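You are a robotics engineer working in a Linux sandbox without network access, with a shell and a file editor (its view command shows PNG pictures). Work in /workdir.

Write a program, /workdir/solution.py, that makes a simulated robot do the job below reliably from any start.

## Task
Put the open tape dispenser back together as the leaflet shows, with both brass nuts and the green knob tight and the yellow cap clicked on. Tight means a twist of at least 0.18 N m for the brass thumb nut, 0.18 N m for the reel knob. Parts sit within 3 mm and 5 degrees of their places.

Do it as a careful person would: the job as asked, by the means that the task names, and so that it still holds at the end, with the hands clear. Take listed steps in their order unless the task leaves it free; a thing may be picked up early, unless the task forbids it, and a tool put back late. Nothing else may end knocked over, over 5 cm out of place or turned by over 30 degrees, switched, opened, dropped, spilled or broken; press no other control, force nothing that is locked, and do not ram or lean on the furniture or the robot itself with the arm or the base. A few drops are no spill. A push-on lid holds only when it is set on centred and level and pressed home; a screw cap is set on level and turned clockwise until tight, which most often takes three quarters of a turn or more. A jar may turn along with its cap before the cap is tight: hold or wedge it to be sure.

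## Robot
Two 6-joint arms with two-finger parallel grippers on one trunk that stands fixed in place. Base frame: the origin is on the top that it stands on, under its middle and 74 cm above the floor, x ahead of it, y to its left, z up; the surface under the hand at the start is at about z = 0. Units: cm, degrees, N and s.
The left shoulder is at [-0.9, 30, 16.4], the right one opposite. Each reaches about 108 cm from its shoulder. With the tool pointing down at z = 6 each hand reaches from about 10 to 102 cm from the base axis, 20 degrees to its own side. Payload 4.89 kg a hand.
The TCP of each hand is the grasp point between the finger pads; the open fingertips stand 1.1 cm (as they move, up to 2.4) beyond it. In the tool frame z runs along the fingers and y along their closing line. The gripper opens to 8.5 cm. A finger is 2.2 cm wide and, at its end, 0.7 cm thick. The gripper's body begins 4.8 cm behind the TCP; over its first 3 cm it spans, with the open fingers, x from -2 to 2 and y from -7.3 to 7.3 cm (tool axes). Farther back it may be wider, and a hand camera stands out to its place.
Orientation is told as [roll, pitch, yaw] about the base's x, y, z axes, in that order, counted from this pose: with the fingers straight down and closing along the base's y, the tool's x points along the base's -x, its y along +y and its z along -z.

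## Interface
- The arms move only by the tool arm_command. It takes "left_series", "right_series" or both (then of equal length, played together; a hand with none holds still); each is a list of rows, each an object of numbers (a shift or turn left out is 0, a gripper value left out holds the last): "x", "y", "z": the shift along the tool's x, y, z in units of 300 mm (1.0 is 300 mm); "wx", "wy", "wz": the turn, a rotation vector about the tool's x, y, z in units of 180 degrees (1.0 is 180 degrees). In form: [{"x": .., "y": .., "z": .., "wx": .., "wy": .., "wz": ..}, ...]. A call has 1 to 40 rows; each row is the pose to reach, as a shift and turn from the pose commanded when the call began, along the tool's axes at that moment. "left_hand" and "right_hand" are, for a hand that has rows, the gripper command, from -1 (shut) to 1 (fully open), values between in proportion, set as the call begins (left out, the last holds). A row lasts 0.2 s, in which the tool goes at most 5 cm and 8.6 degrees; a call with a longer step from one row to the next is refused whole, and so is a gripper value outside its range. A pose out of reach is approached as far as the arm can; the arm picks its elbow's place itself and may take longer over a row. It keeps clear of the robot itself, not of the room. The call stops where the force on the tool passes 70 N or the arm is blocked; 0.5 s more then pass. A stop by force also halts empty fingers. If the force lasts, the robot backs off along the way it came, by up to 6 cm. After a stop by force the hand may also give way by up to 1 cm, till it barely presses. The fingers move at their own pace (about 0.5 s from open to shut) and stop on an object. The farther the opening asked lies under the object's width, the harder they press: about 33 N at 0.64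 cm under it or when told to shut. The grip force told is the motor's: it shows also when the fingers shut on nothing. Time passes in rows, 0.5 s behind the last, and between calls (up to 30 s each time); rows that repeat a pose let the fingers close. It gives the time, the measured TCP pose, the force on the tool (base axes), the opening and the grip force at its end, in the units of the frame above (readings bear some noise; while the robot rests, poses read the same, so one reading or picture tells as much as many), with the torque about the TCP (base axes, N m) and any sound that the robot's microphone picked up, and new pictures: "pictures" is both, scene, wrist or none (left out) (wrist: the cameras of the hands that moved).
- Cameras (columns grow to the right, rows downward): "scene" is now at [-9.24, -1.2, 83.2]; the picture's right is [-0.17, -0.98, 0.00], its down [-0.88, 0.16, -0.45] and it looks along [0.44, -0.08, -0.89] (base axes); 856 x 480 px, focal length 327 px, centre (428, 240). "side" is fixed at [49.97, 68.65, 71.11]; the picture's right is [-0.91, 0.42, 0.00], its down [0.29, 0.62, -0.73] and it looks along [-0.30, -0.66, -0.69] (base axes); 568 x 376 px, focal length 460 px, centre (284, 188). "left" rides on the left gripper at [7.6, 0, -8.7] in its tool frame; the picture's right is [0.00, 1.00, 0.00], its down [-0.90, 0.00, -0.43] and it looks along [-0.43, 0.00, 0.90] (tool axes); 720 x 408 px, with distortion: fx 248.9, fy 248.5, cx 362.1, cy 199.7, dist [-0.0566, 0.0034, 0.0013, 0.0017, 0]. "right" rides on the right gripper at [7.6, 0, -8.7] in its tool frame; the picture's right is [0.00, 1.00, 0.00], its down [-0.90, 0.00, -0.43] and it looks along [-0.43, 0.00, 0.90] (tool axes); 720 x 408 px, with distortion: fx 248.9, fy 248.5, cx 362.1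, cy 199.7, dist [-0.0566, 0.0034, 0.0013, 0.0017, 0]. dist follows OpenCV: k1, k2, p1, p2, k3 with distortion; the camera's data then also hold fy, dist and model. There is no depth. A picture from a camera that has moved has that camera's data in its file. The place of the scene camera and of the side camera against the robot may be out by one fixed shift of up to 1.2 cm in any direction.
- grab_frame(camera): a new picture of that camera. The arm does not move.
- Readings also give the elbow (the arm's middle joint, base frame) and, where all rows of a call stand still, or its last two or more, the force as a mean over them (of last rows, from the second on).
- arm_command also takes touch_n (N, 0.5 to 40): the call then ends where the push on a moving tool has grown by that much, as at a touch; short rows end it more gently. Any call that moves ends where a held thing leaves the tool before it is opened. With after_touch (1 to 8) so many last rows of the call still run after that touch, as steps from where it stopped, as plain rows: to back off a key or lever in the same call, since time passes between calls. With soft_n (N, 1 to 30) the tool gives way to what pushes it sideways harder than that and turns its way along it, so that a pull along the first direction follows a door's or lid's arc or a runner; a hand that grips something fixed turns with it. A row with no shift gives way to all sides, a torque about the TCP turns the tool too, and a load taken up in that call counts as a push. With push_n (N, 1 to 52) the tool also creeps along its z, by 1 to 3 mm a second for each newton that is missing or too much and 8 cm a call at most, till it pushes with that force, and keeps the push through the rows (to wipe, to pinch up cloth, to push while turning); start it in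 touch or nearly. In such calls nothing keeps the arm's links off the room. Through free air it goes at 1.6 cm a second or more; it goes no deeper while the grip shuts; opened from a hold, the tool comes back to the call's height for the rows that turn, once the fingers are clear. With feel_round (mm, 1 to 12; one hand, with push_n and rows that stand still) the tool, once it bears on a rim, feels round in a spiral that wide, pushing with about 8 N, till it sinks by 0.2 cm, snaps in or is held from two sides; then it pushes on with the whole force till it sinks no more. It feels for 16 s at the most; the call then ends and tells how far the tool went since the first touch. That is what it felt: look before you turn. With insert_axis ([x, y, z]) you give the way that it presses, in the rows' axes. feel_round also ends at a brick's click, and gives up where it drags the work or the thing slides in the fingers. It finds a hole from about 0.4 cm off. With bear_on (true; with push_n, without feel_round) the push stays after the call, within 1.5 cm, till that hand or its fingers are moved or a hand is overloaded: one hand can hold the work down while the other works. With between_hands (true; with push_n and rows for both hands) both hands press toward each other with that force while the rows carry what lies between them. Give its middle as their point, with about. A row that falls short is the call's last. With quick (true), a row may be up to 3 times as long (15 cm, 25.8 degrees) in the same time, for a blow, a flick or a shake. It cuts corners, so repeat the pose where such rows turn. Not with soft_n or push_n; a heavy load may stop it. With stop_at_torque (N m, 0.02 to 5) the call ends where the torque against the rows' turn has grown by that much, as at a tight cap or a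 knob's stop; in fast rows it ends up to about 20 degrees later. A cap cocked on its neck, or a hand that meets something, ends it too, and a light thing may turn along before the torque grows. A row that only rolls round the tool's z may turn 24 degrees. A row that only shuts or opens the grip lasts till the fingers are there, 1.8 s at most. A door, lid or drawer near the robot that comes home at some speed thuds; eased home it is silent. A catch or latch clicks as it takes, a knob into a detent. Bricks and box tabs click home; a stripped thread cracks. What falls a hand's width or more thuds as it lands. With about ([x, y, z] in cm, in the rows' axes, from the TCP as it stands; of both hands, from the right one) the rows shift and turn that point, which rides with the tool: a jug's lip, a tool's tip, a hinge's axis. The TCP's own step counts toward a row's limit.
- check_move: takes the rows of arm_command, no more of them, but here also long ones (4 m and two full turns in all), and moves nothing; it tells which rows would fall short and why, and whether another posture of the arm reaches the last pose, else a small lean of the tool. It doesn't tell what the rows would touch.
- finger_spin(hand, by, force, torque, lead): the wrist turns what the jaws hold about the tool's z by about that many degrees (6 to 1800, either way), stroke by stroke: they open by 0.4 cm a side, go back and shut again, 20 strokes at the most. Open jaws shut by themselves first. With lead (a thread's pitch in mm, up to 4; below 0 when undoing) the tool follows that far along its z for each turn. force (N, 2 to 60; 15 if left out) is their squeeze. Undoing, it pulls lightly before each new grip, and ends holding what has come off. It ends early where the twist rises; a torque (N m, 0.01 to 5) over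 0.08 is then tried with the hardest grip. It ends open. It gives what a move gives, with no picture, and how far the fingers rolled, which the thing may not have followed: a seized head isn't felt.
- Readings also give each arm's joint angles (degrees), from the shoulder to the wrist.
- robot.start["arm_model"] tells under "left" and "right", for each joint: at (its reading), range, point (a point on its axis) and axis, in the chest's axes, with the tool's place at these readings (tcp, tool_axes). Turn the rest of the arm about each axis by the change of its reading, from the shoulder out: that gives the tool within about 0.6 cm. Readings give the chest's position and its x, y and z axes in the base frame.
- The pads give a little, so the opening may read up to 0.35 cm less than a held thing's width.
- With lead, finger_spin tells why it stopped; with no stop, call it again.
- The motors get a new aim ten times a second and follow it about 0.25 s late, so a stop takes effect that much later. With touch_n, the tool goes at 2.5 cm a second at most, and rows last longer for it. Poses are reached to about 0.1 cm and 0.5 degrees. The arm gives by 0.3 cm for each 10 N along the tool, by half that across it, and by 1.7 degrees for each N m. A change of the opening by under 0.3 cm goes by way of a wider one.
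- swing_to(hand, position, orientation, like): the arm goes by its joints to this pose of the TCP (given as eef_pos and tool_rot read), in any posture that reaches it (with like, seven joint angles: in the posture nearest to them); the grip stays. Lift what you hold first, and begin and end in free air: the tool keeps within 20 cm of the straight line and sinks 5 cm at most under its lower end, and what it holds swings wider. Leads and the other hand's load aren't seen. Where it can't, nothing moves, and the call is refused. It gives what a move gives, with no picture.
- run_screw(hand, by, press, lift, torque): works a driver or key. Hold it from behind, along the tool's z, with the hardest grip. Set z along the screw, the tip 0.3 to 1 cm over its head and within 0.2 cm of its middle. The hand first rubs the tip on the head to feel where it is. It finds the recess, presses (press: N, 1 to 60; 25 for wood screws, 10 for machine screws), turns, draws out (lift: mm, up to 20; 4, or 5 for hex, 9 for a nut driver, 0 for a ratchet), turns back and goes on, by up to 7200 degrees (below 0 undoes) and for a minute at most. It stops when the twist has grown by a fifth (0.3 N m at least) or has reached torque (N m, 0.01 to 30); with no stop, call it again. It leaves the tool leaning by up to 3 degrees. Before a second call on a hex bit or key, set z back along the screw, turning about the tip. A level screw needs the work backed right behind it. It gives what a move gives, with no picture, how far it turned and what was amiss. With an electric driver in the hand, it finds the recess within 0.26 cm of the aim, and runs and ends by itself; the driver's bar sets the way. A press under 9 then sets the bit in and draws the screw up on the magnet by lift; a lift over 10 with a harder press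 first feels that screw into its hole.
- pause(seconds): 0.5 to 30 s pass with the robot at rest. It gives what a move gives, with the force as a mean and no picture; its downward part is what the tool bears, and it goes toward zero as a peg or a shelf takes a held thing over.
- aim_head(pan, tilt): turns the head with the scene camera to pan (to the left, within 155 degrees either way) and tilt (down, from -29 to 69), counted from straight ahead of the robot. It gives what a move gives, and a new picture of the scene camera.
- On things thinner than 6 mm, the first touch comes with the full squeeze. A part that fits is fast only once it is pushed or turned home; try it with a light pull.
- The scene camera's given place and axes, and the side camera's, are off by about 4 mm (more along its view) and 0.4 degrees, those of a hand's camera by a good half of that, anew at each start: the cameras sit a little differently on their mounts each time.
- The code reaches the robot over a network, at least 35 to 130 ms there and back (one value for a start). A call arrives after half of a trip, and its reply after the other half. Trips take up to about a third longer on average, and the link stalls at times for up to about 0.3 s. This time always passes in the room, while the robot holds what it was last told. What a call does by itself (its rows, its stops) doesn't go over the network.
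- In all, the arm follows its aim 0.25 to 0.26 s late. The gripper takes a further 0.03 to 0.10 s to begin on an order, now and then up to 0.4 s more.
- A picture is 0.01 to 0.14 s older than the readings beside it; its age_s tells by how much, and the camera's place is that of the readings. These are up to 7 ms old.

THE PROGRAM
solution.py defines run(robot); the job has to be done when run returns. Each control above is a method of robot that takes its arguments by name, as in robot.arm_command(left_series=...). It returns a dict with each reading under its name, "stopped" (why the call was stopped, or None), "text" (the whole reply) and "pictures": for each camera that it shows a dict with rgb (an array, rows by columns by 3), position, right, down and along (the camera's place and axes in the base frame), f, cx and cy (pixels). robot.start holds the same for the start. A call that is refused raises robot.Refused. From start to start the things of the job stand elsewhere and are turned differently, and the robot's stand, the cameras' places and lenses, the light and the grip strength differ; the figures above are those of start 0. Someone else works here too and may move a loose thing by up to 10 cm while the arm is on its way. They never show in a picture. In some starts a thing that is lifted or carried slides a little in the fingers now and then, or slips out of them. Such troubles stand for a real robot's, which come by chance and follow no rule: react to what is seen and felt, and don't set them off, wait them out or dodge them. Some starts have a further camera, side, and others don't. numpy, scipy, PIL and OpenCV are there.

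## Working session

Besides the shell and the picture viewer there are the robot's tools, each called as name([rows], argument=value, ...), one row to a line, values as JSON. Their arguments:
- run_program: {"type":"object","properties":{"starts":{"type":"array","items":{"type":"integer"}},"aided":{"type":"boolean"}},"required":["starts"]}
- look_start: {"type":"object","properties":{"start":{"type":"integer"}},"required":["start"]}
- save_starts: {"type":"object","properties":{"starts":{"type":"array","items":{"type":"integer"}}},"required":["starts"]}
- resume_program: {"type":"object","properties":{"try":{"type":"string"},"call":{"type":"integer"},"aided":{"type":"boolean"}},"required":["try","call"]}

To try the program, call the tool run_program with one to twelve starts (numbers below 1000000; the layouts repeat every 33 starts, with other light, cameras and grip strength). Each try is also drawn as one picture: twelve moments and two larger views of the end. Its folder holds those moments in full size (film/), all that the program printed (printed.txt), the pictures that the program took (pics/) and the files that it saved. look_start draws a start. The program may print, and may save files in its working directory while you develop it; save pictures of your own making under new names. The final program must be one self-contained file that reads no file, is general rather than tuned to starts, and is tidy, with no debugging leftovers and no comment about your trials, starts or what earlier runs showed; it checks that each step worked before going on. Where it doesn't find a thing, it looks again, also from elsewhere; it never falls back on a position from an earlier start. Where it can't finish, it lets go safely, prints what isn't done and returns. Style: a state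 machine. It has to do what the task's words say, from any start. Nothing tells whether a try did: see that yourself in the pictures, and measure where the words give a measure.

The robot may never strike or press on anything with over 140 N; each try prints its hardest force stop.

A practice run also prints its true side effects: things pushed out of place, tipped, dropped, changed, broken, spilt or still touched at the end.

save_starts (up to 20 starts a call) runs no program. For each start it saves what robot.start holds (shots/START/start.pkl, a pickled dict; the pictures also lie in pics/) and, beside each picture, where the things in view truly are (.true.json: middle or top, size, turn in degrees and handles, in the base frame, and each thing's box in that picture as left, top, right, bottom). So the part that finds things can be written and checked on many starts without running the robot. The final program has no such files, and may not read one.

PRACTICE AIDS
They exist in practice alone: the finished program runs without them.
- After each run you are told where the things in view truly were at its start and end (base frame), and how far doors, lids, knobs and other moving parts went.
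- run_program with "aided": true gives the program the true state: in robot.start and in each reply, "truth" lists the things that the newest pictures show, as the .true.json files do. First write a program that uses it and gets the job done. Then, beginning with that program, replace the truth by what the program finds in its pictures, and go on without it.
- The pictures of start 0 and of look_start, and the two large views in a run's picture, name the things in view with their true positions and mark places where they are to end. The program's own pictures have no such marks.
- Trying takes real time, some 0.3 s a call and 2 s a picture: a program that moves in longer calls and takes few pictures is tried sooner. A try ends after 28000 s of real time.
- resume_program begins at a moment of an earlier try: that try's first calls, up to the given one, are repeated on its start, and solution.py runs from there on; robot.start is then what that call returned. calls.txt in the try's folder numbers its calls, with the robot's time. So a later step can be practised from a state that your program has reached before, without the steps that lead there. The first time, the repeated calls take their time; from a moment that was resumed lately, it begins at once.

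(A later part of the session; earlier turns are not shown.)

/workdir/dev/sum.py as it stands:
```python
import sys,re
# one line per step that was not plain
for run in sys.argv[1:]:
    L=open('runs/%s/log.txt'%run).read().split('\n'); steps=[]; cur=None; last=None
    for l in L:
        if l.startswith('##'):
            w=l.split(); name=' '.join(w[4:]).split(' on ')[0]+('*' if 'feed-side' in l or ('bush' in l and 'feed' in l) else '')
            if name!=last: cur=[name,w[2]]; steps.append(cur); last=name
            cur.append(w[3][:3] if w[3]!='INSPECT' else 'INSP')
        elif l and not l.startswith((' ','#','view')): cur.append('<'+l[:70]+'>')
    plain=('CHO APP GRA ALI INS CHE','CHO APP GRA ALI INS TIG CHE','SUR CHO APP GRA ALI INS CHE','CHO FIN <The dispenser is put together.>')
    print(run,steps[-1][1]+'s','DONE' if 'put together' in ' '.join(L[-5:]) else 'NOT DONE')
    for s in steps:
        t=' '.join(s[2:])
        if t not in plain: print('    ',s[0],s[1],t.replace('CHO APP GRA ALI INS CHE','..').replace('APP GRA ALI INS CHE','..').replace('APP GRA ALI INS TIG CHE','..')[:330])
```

run_program(starts=[0,3,17,18,21,9,26,30,5,7,11,19], aided=true)

```text
start 0: the program ran to its end; ended at 1175 s after 420 calls; force stops 0; side effects: none; picture: runs/026_start0/film.png
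truly, at the start (base frame, cm): open dispenser case middle [34.0, -14.5, 5.6], turned -93.0 degrees; brass bush middle [30.1, 10.6, 1.3], turned -6.0 degrees; pillar sleeve middle [45.8, 30.3, 2.0], turned 55.0 degrees; brass bush middle [15.2, 23.9, 0.5], turned -153.0 degrees; pillar sleeve middle [14.9, 0.2, 2.0], turned 136.0 degrees; ribbed feed roller middle [45.3, 1.8, 1.2], turned 90.0 degrees; rubber pinch roller middle [20.5, -5.8, 1.5], turned -11.0 degrees; bridge bar middle [40.7, 12.0, 2.3], turned 0.0 degrees; guide spool middle [47.5, -6.1, 2.0], turned -128.0 degrees; reel hub middle [15.6, -26.4, 2.3], turned -110.0 degrees; small tape roll middle [50.3, -46.7, 1.0], turned 9.0 degrees; reel flange middle [33.0, -49.1, 0.8], turned -124.0 degrees; brass thumb nut middle [10.5, -9.6, 0.8], turned -176.0 degrees; brass thumb nut middle [12.2, -14.4, 0.8], turned -52.0 degrees; shaft cap middle [40.1, -37.2, 0.7], turned 19.0 degrees; reel knob middle [22.0, -42.9, 0.8], turned -119.0 degrees
truly, at the end (base frame, cm): open dispenser case middle [33.6, -14.6, 5.6], turned -93.0 degrees; brass bush middle [35.3, -6.9, 5.5], turned 20.0 degrees; pillar sleeve middle [28.5, -6.4, 7.0], turned 52.0 degrees; brass bush middle [32.9, -6.7, 5.5], turned 112.0 degrees; pillar sleeve middle [39.7, -7.1, 7.0], turned 100.0 degrees; ribbed feed roller middle [32.9, -6.7, 7.4], turned 171.0 degrees; rubber pinch roller middle [35.3, -6.9, 7.4], turned -35.0 degrees; bridge bar middle [34.1, -6.8, 9.3], turned 86.0 degrees; guide spool middle [28.8, -11.7, 7.0], turned -101.0 degrees; reel hub middle [34.7, -19.6, 7.3], turned -82.0 degrees; small tape roll middle [34.6, -19.6, 7.3], turned 53.0 degrees; reel flange middle [34.7, -19.7, 9.0], turned -40.0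 degrees; brass thumb nut middle [28.5, -6.4, 10.3], turned 105.0 degrees; brass thumb nut middle [39.7, -7.1, 10.3], turned -146.0 degrees; shaft cap middle [28.8, -11.7, 9.7], turned 60.0 degrees; reel knob middle [34.7, -19.6, 10.6], turned -164.0 degrees
The dispenser is put together.

start 3: the program ran to its end; ended at 1161 s after 422 calls; force stops 0; side effects: none; picture: runs/026_start3/film.png
truly, at the start (base frame, cm): open dispenser case middle [33.6, 4.1, 5.6], turned -91.0 degrees; brass bush middle [44.6, 50.0, 0.5], turned 14.0 degrees; pillar sleeve middle [19.0, 21.9, 2.0], turned -67.0 degrees; brass bush middle [34.6, 27.5, 1.3], turned 179.0 degrees; pillar sleeve middle [29.3, 34.4, 2.8], turned -114.0 degrees; ribbed feed roller middle [30.3, 43.6, 2.3], turned 39.0 degrees; rubber pinch roller middle [36.1, 47.5, 1.2], turned 10.0 degrees; bridge bar middle [40.7, 32.0, 2.3], turned 0.0 degrees; guide spool middle [46.3, 8.9, 2.0], turned -108.0 degrees; reel hub middle [43.5, -17.1, 2.3], turned -84.0 degrees; small tape roll middle [41.0, -30.5, 1.0], turned -19.0 degrees; reel flange middle [13.3, -5.3, 0.8], turned -84.0 degrees; brass thumb nut middle [27.1, -13.4, 0.8], turned 140.0 degrees; brass thumb nut middle [24.7, 21.1, 1.6], turned -49.0 degrees; shaft cap middle [21.7, 8.9, 0.7], turned 50.0 degrees; reel knob middle [49.6, 19.5, 0.8], turned -65.0 degrees
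truly, at the end (base frame, cm): open dispenser case middle [32.9, 4.5, 5.6], turned -90.0 degrees; pillar sleeve middle [27.3, 12.3, 7.0], turned -79.0 degrees; pillar sleeve middle [38.5, 12.3, 7.0], turned -128.0 degrees; ribbed feed roller middle [31.7, 12.3, 7.4], turned -7.0 degrees; rubber pinch roller middle [34.1, 12.3, 7.4], turned 69.0 degrees; bridge bar middle [32.9, 12.3, 9.3], turned -89.0 degrees; guide spool middle [27.9, 7.0, 7.0], turned 146.0 degrees; reel hub middle [34.4, -0.5, 7.3], turned -51.0 degrees; small tape roll middle [34.3, -0.5, 7.3], turned 27.0 degrees; reel flange middle [34.4, -0.6, 9.0], turned -96.0 degrees; brass thumb nut middle [27.3, 12.3, 10.3], turned 2.0 degrees; brass thumb nut middle [38.5, 12.3, 10.3], turned -59.0 degrees; shaft cap middle [27.9, 7.1, 9.7], turned 21.0 degrees; reel knob middle [34.4, -0.5, 10.6], turned -89.0 degrees; dispenser leaflet middle [64.7, 3.7, 13.3], turned -88.0 degrees
The dispenser is put together.

start 17: the program ran to its end; ended at 1020 s after 381 calls; force stops 0; side effects: none; picture: runs/026_start17/film.png
truly, at the start (base frame, cm): open dispenser case middle [30.0, 14.8, 5.6], turned 177.0 degrees; brass bush middle [27.3, 54.5, 1.3], turned -88.0 degrees; pillar sleeve middle [21.7, 44.6, 0.7], turned 91.0 degrees; brass bush middle [29.1, 59.7, 0.5], turned 82.0 degrees; pillar sleeve middle [30.8, 26.9, 0.7], turned 4.0 degrees; ribbed feed roller middle [16.3, 28.6, 1.5], turned 14.0 degrees; rubber pinch roller middle [27.9, 34.7, 2.3], turned 6.0 degrees; bridge bar middle [40.7, 42.0, 2.3], turned 0.0 degrees; guide spool middle [22.8, 2.1, 2.0], turned 82.0 degrees; reel hub middle [15.0, -22.8, 2.3], turned 16.0 degrees; small tape roll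 middle [38.2, -17.4, 1.0], turned 180.0 degrees; reel flange middle [53.8, -17.1, 0.8], turned 175.0 degrees; brass thumb nut middle [44.9, 23.4, 0.8], turned -110.0 degrees; brass thumb nut middle [34.0, 43.4, 1.6], turned 44.0 degrees; shaft cap middle [43.6, 3.3, 0.7], turned 152.0 degrees; reel knob middle [38.7, -4.0, 0.8], turned 98.0 degrees
truly, at the end (base frame, cm): open dispenser case middle [29.9, 14.9, 5.6], turned 177.0 degrees; pillar sleeve middle [21.7, 44.6, 0.7], turned 91.0 degrees; pillar sleeve middle [37.4, 8.9, 7.0], turned -174.0 degrees; ribbed feed roller middle [37.7, 15.7, 7.4], turned 26.0 degrees; rubber pinch roller middle [37.6, 13.3, 7.4], turned 18.0 degrees; bridge bar middle [40.7, 42.0, 2.3], turned 0.0 degrees; guide spool middle [22.8, 2.1, 2.0], turned 82.0 degrees; reel hub middle [15.0, -22.8, 2.3], turned 16.0 degrees; small tape roll middle [38.2, -17.4, 1.0], turned 180.0 degrees; reel flange middle [53.8, -17.1, 0.8], turned 175.0 degrees; brass thumb nut middle [44.9, 23.4, 0.8], turned -110.0 degrees; brass thumb nut middle [34.0, 43.4, 1.6], turned 44.0 degrees; shaft cap middle [43.6, 3.3, 0.7], turned 152.0 degrees; reel knob middle [38.7, -4.0, 0.8], turned 98.0 degrees; dispenser leaflet middle [63.2, 16.3, 13.3], turned -88.0 degrees
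Giving up: survey was tried too often.
Not done: sleeve on the feed-side stud; bridge bar on the row of shafts; thumb nut on the pinch-side stud; thumb nut on the feed-side stud; guide spool on the guide shaft; cap on the guide shaft; reel hub on the spindle; tape roll on the spindle; reel flange on the spindle; reel knob on the spindle

start 18: the program ran to its end; ended at 653 s after 198 calls; force stops 0; side effects: none; picture: runs/026_start18/film.png
truly, at the start (base frame, cm): open dispenser case middle [32.8, -1.5, 5.6], turned 82.0 degrees; brass bush middle [15.9, 35.0, 0.5], turned 53.0 degrees; pillar sleeve middle [45.1, 27.6, 2.0], turned 18.0 degrees; brass bush middle [48.4, 23.8, 0.5], turned 35.0 degrees; pillar sleeve middle [28.8, 41.5, 0.7], turned -176.0 degrees; ribbed feed roller middle [18.2, 44.4, 1.5], turned -166.0 degrees; rubber pinch roller middle [35.8, 22.2, 2.3], turned 48.0 degrees; bridge bar middle [40.7, 27.0, 2.3], turned 0.0 degrees; guide spool middle [46.9, 8.6, 2.0], turned 4.0 degrees; reel hub middle [36.2, -19.5, 2.3], turned -89.0 degrees; small tape roll middle [40.2, -32.6, 1.0], turned 106.0 degrees; reel flange middle [25.8, -32.4, 0.8], turned 27.0 degrees; brass thumb nut middle [28.5, 25.2, 1.6], turned 169.0 degrees; brass thumb nut middle [13.5, 25.2, 0.8], turned 43.0 degrees; shaft cap middle [13.1, -9.4, 0.7], turned 178.0 degrees; reel knob middle [16.9, -1.3, 0.8], turned 162.0 degrees
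truly, at the end (base frame, cm): open dispenser case middle [32.8, -1.5, 5.6], turned 82.0 degrees; brass bush middle [15.9, 35.0, 0.5], turned 53.0 degrees; pillar sleeve middle [45.1, 27.6, 2.0], turned 18.0 degrees; brass bush middle [30.5, -9.1, 5.5], turned 58.0 degrees; pillar sleeve middle [28.8, 41.5, 0.7], turned -176.0 degrees; ribbed feed roller middle [18.2, 44.4, 1.5], turned -166.0 degrees; rubber pinch roller middle [35.8, 22.2, 2.3], turned 48.0 degrees; bridge bar middle [40.7, 27.0, 2.3], turned 0.0 degrees; guide spool middle [46.9, 8.6, 2.0], turned 4.0 degrees; reel hub middle [36.2, -19.5, 2.3], turned -89.0 degrees; small tape roll middle [40.2, -32.6, 1.0], turned 106.0 degrees; reel flange middle [25.8, -32.4, 0.8], turned 27.0 degrees; brass thumb nut middle [28.5, 25.2, 1.6], turned 169.0 degrees; brass thumb nut middle [13.5, 25.2, 0.8], turned 43.0 degrees; shaft cap middle [13.1, -9.4, 0.7], turned 178.0 degrees; reel knob middle [16.9, -1.3, 0.8], turned 162.0 degrees
No way in approach: stopped in row 30 (right hand): the arm was blocked (arm near the robot's body); the commanded pose is now the measured one
No way in approach: stopped in row 32 (right hand): the arm was blocked (arm near the robot's body); the commanded pose is now the measured one
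No way in approach: stopped in row 35 (right hand): the arm was blocked (arm near the robot's body); the commanded pose is now the measured one
No way in approach: stopped in row 29 (right hand): the arm was blocked (arm near the robot's body); the commanded pose is now the measured one
No way in approach: stopped in row 35 (right hand): the arm was blocked (arm near the robot's body); the commanded pose is now the measured one
No way in approach: stopped in row 31 (right hand): the arm was blocked (arm near the robot's body); the commanded pose is now the measured one
No way in approach: stopped in row 31 (right hand): the arm was blocked (arm near the robot's body); the commanded pose is now the measured one
Giving up: survey was tried too often.
Not done: bush on the feed shaft; pinch roller on the pinch shaft; feed roller on the feed shaft; sleeve on the pinch-side stud; sleeve on the feed-side stud; bridge bar on the row of shafts; thumb nut on the pinch-side stud; thumb nut on the feed-side stud; guide spool on the guide shaft; cap on the guide shaft; reel hub on the spindle; tape roll on the spindle; reel flange on the spindle; reel knob on the spindle

start 21: the program crashed; ended at 2298 s after 523 calls; force stops 0; side effects: none; picture: runs/026_start21/film.png
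truly, at the start (base frame, cm): open dispenser case middle [41.1, -2.8, 5.6], turned 178.0 degrees; brass bush middle [28.3, 17.5, 1.3], turned -170.0 degrees; pillar sleeve middle [24.6, 3.9, 2.0], turned -163.0 degrees; brass bush middle [26.6, -8.4, 0.5], turned -10.0 degrees; pillar sleeve middle [38.5, 37.0, 0.7], turned -167.0 degrees; ribbed feed roller middle [33.5, 41.5, 1.5], turned -72.0 degrees; rubber pinch roller middle [49.7, 11.4, 1.5], turned -111.0 degrees; bridge bar middle [40.7, 22.0, 2.3], turned 0.0 degrees; guide spool middle [20.5, -6.1, 2.0], turned 65.0 degrees; reel hub middle [28.1, -19.6, 2.3], turned -77.0 degrees; small tape roll middle [40.1, -44.2, 1.0], turned -146.0 degrees; reel flange middle [25.0, -38.6, 0.8], turned -102.0 degrees; brass thumb nut middle [16.5, 8.2, 0.8], turned 84.0 degrees; brass thumb nut middle [43.2, 10.7, 1.6], turned 163.0 degrees; shaft cap middle [45.3, -29.3, 0.7], turned -155.0 degrees; reel knob middle [43.7, -21.2, 0.8], turned 14.0 degrees
truly, at the end (base frame, cm): open dispenser case middle [41.1, -2.8, 5.6], turned 178.0 degrees; pillar sleeve middle [48.7, -8.8, 7.0], turned -162.0 degrees; pillar sleeve middle [49.2, 2.4, 7.0], turned 124.0 degrees; ribbed feed roller middle [48.9, -1.9, 7.4], turned 165.0 degrees; rubber pinch roller middle [48.9, -4.4, 7.4], turned -174.0 degrees; bridge bar middle [48.9, -3.1, 9.3], turned -2.0 degrees; guide spool middle [20.5, -6.1, 2.0], turned 65.0 degrees; reel hub middle [28.1, -19.6, 2.3], turned -77.0 degrees; small tape roll middle [40.1, -44.2, 1.0], turned -146.0 degrees; reel flange middle [25.0, -38.6, 0.8], turned -102.0 degrees; brass thumb nut middle [48.7, -8.8, 10.3], turned 86.0 degrees; brass thumb nut middle [16.1, 3.8, 0.8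], turned 48.0 degrees; shaft cap middle [45.3, -29.3, 0.7], turned -155.0 degrees; reel knob middle [43.7, -21.2, 0.8], turned 14.0 degrees; dispenser leaflet middle [65.2, -4.9, 13.3], turned -90.0 degrees
The thumb nut left the fingers.
The thumb nut left the fingers.
The thumb nut left the fingers.
Giving up: tighten was tried too often.
Traceback (most recent call last):
  File "solution.py", line 1540, in run
    Job(robot).run()
    ~~~~~~~~~~~~~~^^
  File "solution.py", line 1245, in run
    state = getattr(self, state.name.lower())()
  File "solution.py", line 1534, in finish
    self.set_down()
    ~~~~~~~~~~~~~^^
  File "solution.py", line 1430, in set_down
    self.scene.parts.remove(self.part)
    ~~~~~~~~~~~~~~~~~~~~~~~^^^^^^^^^^^
ValueError: list.remove(x): x not in list

start 9: the program ran to its end; ended at 1258 s after 409 calls; force stops 0; side effects: none; picture: runs/026_start9/film.png
truly, at the start (base frame, cm): open dispenser case middle [25.8, -2.3, 5.6], turned 93.0 degrees; brass bush middle [29.0, 30.6, 1.3], turned -82.0 degrees; pillar sleeve middle [21.9, 33.8, 2.0], turned 159.0 degrees; brass bush middle [44.5, 37.8, 0.8], turned -27.0 degrees; pillar sleeve middle [30.8, 26.7, 2.8], turned 119.0 degrees; ribbed feed roller middle [35.3, 22.2, 2.3], turned 56.0 degrees; rubber pinch roller middle [16.8, 27.6, 1.5], turned 59.0 degrees; bridge bar middle [40.7, 32.0, 2.3], turned 0.0 degrees; guide spool middle [23.4, -36.8, 2.0], turned -47.0 degrees; reel hub middle [44.5, -5.4, 2.3], turned -122.0 degrees; small tape roll middle [39.4, -27.8, 1.0], turned 94.0 degrees; reel flange middle [24.6, -25.1, 0.8], turned -127.0 degrees; brass thumb nut middle [48.3, 16.4, 0.8], turned 144.0 degrees; brass thumb nut middle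 [29.6, 41.4, 1.6], turned -36.0 degrees; shaft cap middle [57.2, -29.1, 0.7], turned -136.0 degrees; reel knob middle [37.7, 7.3, 0.8], turned 88.0 degrees
truly, at the end (base frame, cm): open dispenser case middle [25.5, -2.2, 5.6], turned 93.0 degrees; pillar sleeve middle [31.4, -9.7, 7.0], turned 115.0 degrees; pillar sleeve middle [20.3, -10.2, 7.0], turned 74.0 degrees; ribbed feed roller middle [27.1, -9.9, 7.4], turned 75.0 degrees; rubber pinch roller middle [24.7, -10.0, 7.4], turned 2.0 degrees; bridge bar middle [25.9, -10.1, 9.3], turned -88.0 degrees; guide spool middle [30.6, -4.6, 7.0], turned -45.0 degrees; reel hub middle [23.9, 2.7, 7.3], turned -108.0 degrees; small tape roll middle [24.0, 2.7, 7.3], turned 141.0 degrees; reel flange middle [24.0, 2.8, 9.0], turned -109.0 degrees; brass thumb nut middle [31.5, -9.8, 10.3], turned 105.0 degrees; brass thumb nut middle [20.3, -10.2, 10.3], turned -125.0 degrees; shaft cap middle [30.6, -4.6, 9.7], turned -104.0 degrees; reel knob middle [23.9, 2.7, 10.6], turned 65.0 degrees
The dispenser is put together.

start 26: the program ran to its end; ended at 964 s after 325 calls; force stops 0; side effects: none; picture: runs/026_start26/film.png
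truly, at the start (base frame, cm): open dispenser case middle [32.3, -5.3, 5.6], turned -176.0 degrees; brass bush middle [16.8, 21.7, 0.5], turned -104.0 degrees; pillar sleeve middle [48.4, 0.7, 2.0], turned -94.0 degrees; brass bush middle [39.5, 8.9, 0.8], turned 15.0 degrees; pillar sleeve middle [24.4, 38.0, 2.0], turned -1.0 degrees; ribbed feed roller middle [17.7, 30.6, 1.5], turned 173.0 degrees; rubber pinch roller middle [39.2, 42.9, 1.5], turned -43.0 degrees; bridge bar middle [40.7, 22.0, 2.3], turned 0.0 degrees; guide spool middle [18.1, -9.3, 2.0], turned -96.0 degrees; reel hub middle [24.9, -27.2, 2.3], turned 103.0 degrees; small tape roll middle [56.4, -39.1, 1.0], turned 89.0 degrees; reel flange middle [21.0, -41.4, 0.8], turned 23.0 degrees; brass thumb nut middle [32.5, 11.0, 1.6], turned 144.0 degrees; brass thumb nut middle [38.2, 31.7, 1.6], turned -93.0 degrees; shaft cap middle [35.1, -17.8, 0.7], turned 3.0 degrees; reel knob middle [44.2, -47.0, 0.8], turned 52.0 degrees
truly, at the end (base frame, cm): open dispenser case middle [32.3, -5.3, 5.6], turned -176.0 degrees; brass bush middle [40.2, -6.0, 5.5], turned -84.0 degrees; pillar sleeve middle [43.8, -2.8, 2.0], turned 71.0 degrees; brass bush middle [40.0, -3.6, 5.5], turned -80.0 degrees; pillar sleeve middle [40.5, -10.4, 7.0], turned -22.0 degrees; ribbed feed roller middle [40.0, -3.5, 7.4], turned -168.0 degrees; rubber pinch roller middle [40.2, -6.0, 7.4], turned -146.0 degrees; bridge bar middle [40.7, 22.0, 2.3], turned 0.0 degrees; guide spool middle [18.1, -9.3, 2.0], turned -96.0 degrees; reel hub middle [24.9, -27.2, 2.3], turned 103.0 degrees; small tape roll middle [57.8, -46.4, 1.0], turned 93.0 degrees; reel flange middle [21.0, -41.4, 0.8], turned 23.0 degrees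; brass thumb nut middle [32.5, 11.0, 1.6], turned 144.0 degrees; brass thumb nut middle [38.2, 31.7, 1.6], turned -93.0 degrees; shaft cap middle [35.1, -17.8, 0.7], turned 3.0 degrees; reel knob middle [44.2, -47.0, 0.8], turned 52.0 degrees
No way in approach: no room to grip the sleeve
No way in approach: no room to grip the sleeve
No way in approach: no room to grip the sleeve
No way in approach: no room to grip the sleeve
No way in approach: no room to grip the sleeve
No way in approach: no room to grip the sleeve
Giving up: survey was tried too often.
Not done: sleeve on the feed-side stud; bridge bar on the row of shafts; thumb nut on the pinch-side stud; thumb nut on the feed-side stud; guide spool on the guide shaft; cap on the guide shaft; reel hub on the spindle; tape roll on the spindle; reel flange on the spindle; reel knob on the spindle

start 30: the program ran to its end; ended at 736 s after 250 calls; force stops 0; side effects: none; picture: runs/026_start30/film.png
truly, at the start (base frame, cm): open dispenser case middle [35.9, -3.6, 5.6], turned -85.0 degrees; brass bush middle [22.6, -8.1, 0.5], turned -145.0 degrees; pillar sleeve middle [48.4, 18.2, 2.0], turned 111.0 degrees; brass bush middle [44.4, 17.4, 0.9], turned -52.0 degrees; pillar sleeve middle [48.5, -1.4, 2.0], turned 32.0 degrees; ribbed feed roller middle [11.5, 31.3, 1.5], turned -112.0 degrees; rubber pinch roller middle [13.4, 4.4, 1.5], turned -57.0 degrees; bridge bar middle [40.7, 22.0, 2.3], turned 0.0 degrees; guide spool middle [33.5, -24.6, 2.0], turned -148.0 degrees; reel hub middle [13.3, -6.9, 2.3], turned 26.0 degrees; small tape roll middle [44.6, -45.3, 1.0], turned 158.0 degrees; reel flange middle [17.6, -31.1, 0.8], turned -36.0 degrees; brass thumb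 nut middle [49.2, 29.1, 0.8], turned -108.0 degrees; brass thumb nut middle [27.5, 38.3, 0.8], turned -23.0 degrees; shaft cap middle [50.3, -27.3, 0.7], turned 157.0 degrees; reel knob middle [42.3, -28.1, 0.8], turned -4.0 degrees
truly, at the end (base frame, cm): open dispenser case middle [35.8, -3.6, 5.6], turned -85.0 degrees; brass bush middle [36.4, 4.2, 5.5], turned 163.0 degrees; pillar sleeve middle [48.4, 18.2, 2.0], turned 111.0 degrees; brass bush middle [33.9, 4.0, 5.5], turned 26.0 degrees; pillar sleeve middle [48.5, -1.4, 2.0], turned 32.0 degrees; ribbed feed roller middle [11.5, 31.3, 1.5], turned -112.0 degrees; rubber pinch roller middle [36.4, 4.2, 7.4], turned -7.0 degrees; bridge bar middle [40.7, 22.0, 2.3], turned 0.0 degrees; guide spool middle [33.5, -24.6, 2.0], turned -148.0 degrees; reel hub middle [13.3, -6.9, 2.3], turned 26.0 degrees; small tape roll middle [44.6, -45.3, 1.0], turned 158.0 degrees; reel flange middle [17.6, -31.1, 0.8], turned -36.0 degrees; brass thumb nut middle [49.2, 29.1, 0.8], turned -108.0 degrees; brass thumb nut middle [27.5, 38.3, 0.8], turned -23.0 degrees; shaft cap middle [50.3, -27.3, 0.7], turned 157.0 degrees; reel knob middle [42.3, -28.1, 0.8], turned -4.0 degrees
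No way in approach: out of reach
No way in approach: out of reach
No way in approach: out of reach
No way in approach: out of reach
No way in approach: out of reach
No way in approach: out of reach
No way in approach: out of reach
Giving up: survey was tried too often.
Not done: feed roller on the feed shaft; sleeve on the pinch-side stud; sleeve on the feed-side stud; bridge bar on the row of shafts; thumb nut on the pinch-side stud; thumb nut on the feed-side stud; guide spool on the guide shaft; cap on the guide shaft; reel hub on the spindle; tape roll on the spindle; reel flange on the spindle; reel knob on the spindle

start 5: the program ran to its end; ended at 1302 s after 462 calls; force stops 0; side effects: none; picture: runs/026_start5/film.png
truly, at the start (base frame, cm): open dispenser case middle [20.5, 0.0, 5.6], turned -178.0 degrees; pillar sleeve middle [34.3, 7.7, 2.0], turned 13.0 degrees; brass bush middle [51.2, 21.9, 0.5], turned -56.0 degrees; pillar sleeve middle [48.4, 30.4, 2.0], turned 44.0 degrees; ribbed feed roller middle [17.7, 45.1, 1.5], turned -9.0 degrees; rubber pinch roller middle [25.9, 41.3, 2.3], turned -75.0 degrees; bridge bar middle [40.7, 32.0, 2.3], turned 0.0 degrees; guide spool middle [33.7, 11.9, 2.0], turned 170.0 degrees; reel hub middle [46.2, -5.4, 2.3], turned -87.0 degrees; small tape roll middle [45.2, -23.3, 1.0], turned -93.0 degrees; reel flange middle [16.4, -25.5, 0.8], turned -169.0 degrees; brass thumb nut middle [11.0, 23.3, 0.8], turned -19.0 degrees; brass thumb nut middle [45.1, 16.5, 0.8], turned -17.0 degrees; shaft cap middle [46.4, 10.8, 0.7], turned 71.0 degrees; reel knob middle [34.9, -12.2, 0.8], turned -95.0 degrees; dispenser leaflet middle [64.2, 5.0, 13.3], turned -90.0 degrees
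truly, at the end (base frame, cm): open dispenser case middle [20.4, -0.1, 5.6], turned -178.0 degrees; brass bush middle [28.1, 1.4, 5.5], turned -65.0 degrees; pillar sleeve middle [28.0, 5.7, 7.0], turned 1.0 degrees; brass bush middle [28.2, -1.1, 5.5], turned -130.0 degrees; pillar sleeve middle [28.4, -5.5, 7.0], turned 0.0 degrees; ribbed feed roller middle [28.1, 1.4, 7.4], turned -23.0 degrees; rubber pinch roller middle [28.2, -1.1, 7.4], turned -103.0 degrees; bridge bar middle [28.2, 0.1, 9.3], turned -178.0 degrees; guide spool middle [22.8, 5.0, 7.0], turned -128.0 degrees; reel hub middle [15.4, -1.6, 7.3], turned -53.0 degrees; small tape roll middle [15.5, -1.5, 7.3], turned -45.0 degrees; reel flange middle [15.5, -1.6, 9.0], turned -152.0 degrees; brass thumb nut middle [28.0, 5.8, 10.3], turned -172.0 degrees; brass thumb nut middle [28.3, -5.4, 10.3], turned -57.0 degrees; shaft cap middle [22.8, 5.0, 9.7], turned 58.0 degrees; reel knob middle [15.4, -1.6, 10.6], turned -90.0 degrees
The dispenser is put together.

start 7: the program ran to its end; ended at 1369 s after 459 calls; force stops 0; side effects: none; picture: runs/026_start7/film.png
truly, at the start (base frame, cm): open dispenser case middle [20.2, -12.9, 5.6], turned -180.0 degrees; brass bush middle [34.9, 13.8, 1.3], turned -79.0 degrees; pillar sleeve middle [48.8, 11.3, 2.0], turned -11.0 degrees; brass bush middle [50.1, 5.2, 0.5], turned 111.0 degrees; pillar sleeve middle [13.9, 12.7, 2.0], turned -159.0 degrees; ribbed feed roller middle [29.8, 20.7, 2.3], turned 90.0 degrees; rubber pinch roller middle [5.7, 7.6, 1.5], turned 108.0 degrees; bridge bar middle [40.7, 17.0, 2.3], turned 0.0 degrees; guide spool middle [39.2, -14.5, 2.0], turned -83.0 degrees; reel hub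 middle [35.7, -28.7, 2.3], turned -95.0 degrees; small tape roll middle [41.6, -44.6, 1.0], turned 49.0 degrees; reel flange middle [22.5, -36.2, 0.8], turned -88.0 degrees; brass thumb nut middle [18.6, 33.0, 0.8], turned -91.0 degrees; brass thumb nut middle [12.7, 5.1, 0.8], turned -158.0 degrees; reel knob middle [24.6, -45.1, 0.8], turned 69.0 degrees; dispenser leaflet middle [64.3, -11.7, 13.3], turned -87.0 degrees
truly, at the end (base frame, cm): open dispenser case middle [20.2, -13.2, 5.6], turned -180.0 degrees; brass bush middle [27.9, -12.0, 5.5], turned 158.0 degrees; pillar sleeve middle [28.0, -18.8, 7.0], turned -20.0 degrees; brass bush middle [28.0, -14.4, 5.5], turned 157.0 degrees; pillar sleeve middle [28.0, -7.6, 7.0], turned -158.0 degrees; ribbed feed roller middle [27.9, -12.0, 7.4], turned 15.0 degrees; rubber pinch roller middle [27.9, -14.4, 7.4], turned 93.0 degrees; bridge bar middle [28.0, -13.2, 9.3], turned 1.0 degrees; guide spool middle [22.8, -8.2, 7.0], turned -127.0 degrees; reel hub middle [15.2, -14.7, 7.3], turned -50.0 degrees; small tape roll middle [15.2, -14.8, 7.3], turned 125.0 degrees; reel flange middle [15.2, -14.7, 9.0], turned -74.0 degrees; brass thumb nut middle [27.9, -7.6, 10.3], turned 165.0 degrees; brass thumb nut middle [28.0, -18.8, 10.3], turned 112.0 degrees; shaft cap middle [22.7, -8.2, 9.7], turned -69.0 degrees; reel knob middle [15.2, -14.6, 10.6], turned 62.0 degrees
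The dispenser is put together.

start 11: the program ran to its end; ended at 1147 s after 397 calls; force stops 0; side effects: none; picture: runs/026_start11/film.png
truly, at the start (base frame, cm): open dispenser case middle [34.0, 5.0, 5.6], turned 34.0 degrees; brass bush middle [46.9, 20.8, 0.5], turned -3.0 degrees; pillar sleeve middle [42.5, 49.5, 2.0], turned 178.0 degrees; brass bush middle [46.6, 26.5, 0.5], turned 27.0 degrees; pillar sleeve middle [32.9, 26.1, 2.8], turned -24.0 degrees; ribbed feed roller middle [52.5, 26.1, 1.5], turned -175.0 degrees; rubber pinch roller middle [17.3, 17.0, 1.5], turned 150.0 degrees; bridge bar middle [40.5, 32.0, 2.3], turned 1.0 degrees; guide spool middle [24.5, -11.1, 2.0], turned -134.0 degrees; reel hub middle [33.9, -16.1, 2.3], turned 13.0 degrees; small tape roll middle [33.8, -31.0, 1.0], turned 91.0 degrees; reel flange middle [10.1, -23.2, 0.8], turned -73.0 degrees; brass thumb nut middle [10.3, 22.9, 0.8], turned 125.0 degrees; brass thumb nut middle [23.4, 49.0, 0.8], turned -157.0 degrees; shaft cap middle [42.2, -38.3, 0.7], turned -152.0 degrees; reel knob middle [46.4, -26.6, 0.8], turned -97.0 degrees
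truly, at the end (base frame, cm): open dispenser case middle [33.6, 5.3, 5.6], turned 31.0 degrees; brass bush middle [27.6, 0.3, 5.5], turned -39.0 degrees; pillar sleeve middle [29.9, -3.5, 7.0], turned 61.0 degrees; pillar sleeve middle [24.1, 6.0, 7.0], turned -67.0 degrees; ribbed feed roller middle [27.6, 0.2, 7.4], turned 126.0 degrees; rubber pinch roller middle [26.3, 2.4, 7.4], turned -164.0 degrees; bridge bar middle [27.0, 1.3, 9.3], turned -149.0 degrees; guide spool middle [34.0, -0.3, 7.0], turned -148.0 degrees; reel hub middle [37.2, 9.1, 7.3], turned 43.0 degrees; small tape roll middle [37.2, 9.2, 7.3], turned 137.0 degrees; reel flange middle [37.2, 9.2, 9.0], turned -27.0 degrees; brass thumb nut middle [29.8, -3.5, 10.3], turned 33.0 degrees; brass thumb nut middle [24.1, 6.1, 10.3], turned -153.0 degrees; shaft cap middle [34.0, -0.3, 9.7], turned -92.0 degrees; reel knob middle [37.2, 9.1, 10.6], turned -110.0 degrees; roller bin middle [60.8, 61.0, 6.3], turned -88.0 degrees
The dispenser is put together.

start 19: the program ran to its end; ended at 1163 s after 400 calls; force stops 0; side effects: none; picture: runs/026_start19/film.png
truly, at the start (base frame, cm): open dispenser case middle [23.4, 1.1, 5.6], turned -88.0 degrees; brass bush middle [22.2, 31.2, 1.3], turned -89.0 degrees; pillar sleeve middle [40.8, 24.8, 2.0], turned 132.0 degrees; brass bush middle [38.4, 20.1, 0.5], turned 137.0 degrees; pillar sleeve middle [36.3, 14.0, 2.0], turned -19.0 degrees; ribbed feed roller middle [36.0, 46.9, 1.5], turned -62.0 degrees; rubber pinch roller middle [20.0, 23.6, 2.3], turned -64.0 degrees; bridge bar middle [30.7, 32.0, 2.3], turned 0.0 degrees; guide spool middle [14.2, -15.6, 2.0], turned 103.0 degrees; reel hub middle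 [24.1, -24.1, 2.3], turned 6.0 degrees; small tape roll middle [26.9, -38.0, 1.0], turned -151.0 degrees; reel flange middle [3.6, -12.3, 0.8], turned -14.0 degrees; brass thumb nut middle [36.1, -3.2, 0.8], turned -118.0 degrees; brass thumb nut middle [38.8, 8.4, 0.8], turned -80.0 degrees; reel knob middle [7.0, 10.9, 0.8], turned -171.0 degrees; dispenser leaflet middle [54.2, 5.0, 13.3], turned -90.0 degrees
truly, at the end (base frame, cm): open dispenser case middle [23.3, 1.5, 5.6], turned -88.0 degrees; brass bush middle [21.9, 9.2, 5.5], turned -152.0 degrees; pillar sleeve middle [17.5, 9.1, 7.0], turned 88.0 degrees; brass bush middle [24.3, 9.3, 5.5], turned 114.0 degrees; pillar sleeve middle [28.7, 9.4, 7.0], turned -17.0 degrees; ribbed feed roller middle [21.9, 9.2, 7.4], turned -75.0 degrees; rubber pinch roller middle [24.3, 9.3, 7.4], turned -108.0 degrees; bridge bar middle [23.1, 9.3, 9.3], turned -88.0 degrees; guide spool middle [18.3, 4.0, 7.0], turned 90.0 degrees; reel hub middle [24.1, -24.1, 2.3], turned 6.0 degrees; small tape roll middle [26.9, -38.0, 1.0], turned -151.0 degrees; reel flange middle [3.6, -12.3, 0.8], turned -14.0 degrees; brass thumb nut middle [17.5, 9.1, 10.3], turned -131.0 degrees; brass thumb nut middle [28.7, 9.4, 10.3], turned -74.0 degrees; shaft cap middle [10.8, -30.0, 0.7], turned -18.0 degrees; reel knob middle [7.0, 10.9, 0.8], turned -171.0 degrees
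No way in approach: out of reach
No way in approach: out of reach
No way in approach: out of reach
Giving up: survey was tried too often.
Not done: cap on the guide shaft; reel hub on the spindle; tape roll on the spindle; reel flange on the spindle; reel knob on the spindle
```

```bash
cd /workdir; python3 dev/sum.py $(ls runs | grep ^026) | sed 's/No way in //g; s/stopped in row//g; s/APP GRA SET/AGS/g' | cut -c1-230; grep -h PROBE runs/026_start{0,3,9}/log.txt | cut -c1-420
```

```text
026_start0 1173s DONE
     feed roller 187 CHO INSP AGS ..
     sleeve* 295 CHO AGS ..
     thumb nut 378 CHO APP INSP ..
     reel flange 902 CHO AGS ..
     reel knob 942 CHO AGS ..
026_start11 1144s DONE
     thumb nut 354 CHO AGS ..
026_start17 654s NOT DONE
     bush* 168 CHO APP INSP AGS ..
     sleeve 318 CHO INSP SUR CHO INSP SUR CHO INSP SUR CHO INSP AGS INSP AGS ..
     sleeve* 654 CHO INSP SUR CHO INSP SUR CHO INSP SUR CHO INSP SUR CHO INSP SUR CHO INSP SUR CHO INSP <Giving up: survey was tried too often.> FIN <Not done: sleeve on the feed-side stud; bridge bar on the row of shaft>
026_start18 133s NOT DONE
     bush* 133 CHO APP <approach:  30 (right hand): the arm was blocke> SUR CHO APP <approach:  32 (right hand): the arm was blocke> SUR CHO APP <approach:  35 (right hand): the arm was blocke> SUR CHO APP <approach:  29 (right ha
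026_start19 726s NOT DONE
     cap 726 CHO APP GRA INSP SUR CHO APP GRA INSP SUR CHO APP GRA INSP SUR CHO APP <approach: out of reach> SUR CHO APP GRA INSP SUR CHO APP <approach: out of reach> SUR CHO APP <approach: out of reach> <Giving up: survey was tri
026_start21 580s NOT DONE
     feed roller 202 CHO AGS ..
     sleeve* 295 CHO INSP AGS ..
     thumb nut* 580 CHO APP GRA ALI <The thumb nut left the fingers.> SUR CHO AGS <The thumb nut left the fingers.> SUR CHO APP GRA ALI <The thumb nut left the fingers.> SUR CHO .. APP GRA TIG CHE APP GRA TIG CHE APP GRA TIG CHE A
026_start26 327s NOT DONE
     bush* 155 CHO INSP AGS ..
     sleeve* 327 CHO APP INSP SUR CHO APP INSP APP <approach: no room to grip the sleeve> SUR CHO APP INSP APP <approach: no room to grip the sleeve> SUR CHO APP INSP APP <approach: no room to grip the sleeve> SUR CHO APP INSP APP
026_start3 1159s DONE
     bush 0 SUR CHO AGS ..
     pinch roller 178 CHO INSP AGS ..
     feed roller 244 CHO AGS ..
     cap 825 CHO AGS ..
026_start30 249s NOT DONE
     bush* 144 CHO INSP AGS ..
     feed roller 249 CHO APP <approach: out of reach> SUR CHO APP <approach: out of reach> SUR CHO APP <approach: out of reach> SUR CHO APP <approach: out of reach> SUR CHO APP <approach: out of reach> SUR CHO APP <approach: out o
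026_start5 1300s DONE
     pinch roller 212 CHO AGS ..
     feed roller 262 CHO AGS ..
     thumb nut* 575 CHO .. APP GRA TIG CHE
026_start7 1367s DONE
     bush 0 SUR CHO APP INSP SUR ..
     cap 986 CHO AGS ..
     reel knob 1129 CHO AGS ..
026_start9 1256s DONE
     bush* 153 CHO INSP AGS ..
     sleeve* 331 CHO APP INSP ..
# PROBE nut 0/0/-1 4/0/37 8/1/29 12/1/22 16/1/15 8/1/-14 0/1/-11 -7/-2/-26 -15/-10/-24 -24/-19/-13 -32/-26/-4 -40/-35/-3 -48/-43/-2 -56/-51/1 -52/-47/2 -48/-43/2 -44/-39/8 -40/-35/3 -36/-31/9 -32/-27/7 -28/-24/14 -24/-20/17 -20/-17/12 -16/-15/16 -12/-11/21 -8/-8/32 -4/-5/28 -0/-2/36 4/-2/32 8/-1/25 12/-1/22 16/-1/15
# PROBE knob 0/0/20 3/3/18 7/7/36 11/10/46 15/13/58 9/8/-42 0/0/-28 -8/-8/-15 -16/-16/-15 -24/-24/-7 -32/-33/-5 -40/-40/-6 -48/-48/2 -56/-56/3 -52/-53/2 -48/-49/1 -45/-45/1 -40/-41/3 -36/-37/3 -32/-33/9 -28/-28/4 -24/-25/7 -20/-21/13 -16/-17/4 -12/-13/19 -8/-9/23 -5/-5/26 -1/-1/29 4/3/14 7/7/38 11/10/46 15/13/57
# PROBE nut 0/0/8 4/0/31 8/0/18 12/0/12 16/0/9 9/0/-15 0/0/-7 -4/0/-13 -5/0/-3 -5/0/-11 -5/-1/-2 -5/0/-6 -5/0/0 -6/-1/-1 -2/2/9 2/6/14 6/9/11 10/12/17 14/16/15 18/20/18 22/23/20 26/26/17 30/30/11 34/34/9 38/38/10 42/42/12 46/45/18 50/49/6 54/53/11 58/57/15 62/61/6 66/63/15
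# PROBE knob 0/0/-5 3/2/43 7/5/44 11/8/45 15/8/42 8/8/-39 0/2/-39 -8/-6/-18 -16/-14/-16 -24/-22/-8 -32/-30/-7 -40/-39/-3 -48/-46/-2 -56/-55/-3 -52/-51/1 -48/-47/6 -44/-43/-2 -40/-39/0 -36/-35/0 -33/-31/8 -28/-27/7 -25/-23/7 -20/-19/18 -16/-15/17 -13/-11/15 -9/-8/25 -5/-4/31 -1/-1/32 3/2/35 7/5/45 11/9/51 15/10/42
# PROBE nut 0/0/3 4/1/37 7/1/24 12/1/20 16/1/18 9/1/-14 0/1/-11 -7/-4/-19 -16/-13/-6 -24/-20/-8 -32/-29/-7 -40/-36/-5 -48/-44/0 -56/-52/-4 -52/-49/3 -48/-45/1 -44/-41/4 -40/-37/5 -36/-33/5 -32/-29/2 -28/-26/9 -24/-22/12 -20/-18/8 -16/-14/9 -12/-11/10 -8/-7/20 -4/-5/30 -0/-2/26 3/0/30 8/0/26 12/0/21 16/1/14
# PROBE knob 0/0/7 3/3/26 7/6/40 11/9/50 15/12/55 9/10/-47 0/2/-26 -7/-6/-17 -15/-14/-13 -24/-22/-8 -32/-30/-8 -40/-38/-2 -48/-46/1 -56/-54/-1 -52/-51/2 -48/-47/1 -44/-43/0 -40/-38/4 -36/-35/0 -32/-31/7 -28/-27/4 -24/-23/8 -20/-19/14 -16/-15/18 -12/-12/19 -9/-8/22 -4/-4/20 -0/-1/25 3/3/32 7/6/40 11/9/47 15/12/53
```

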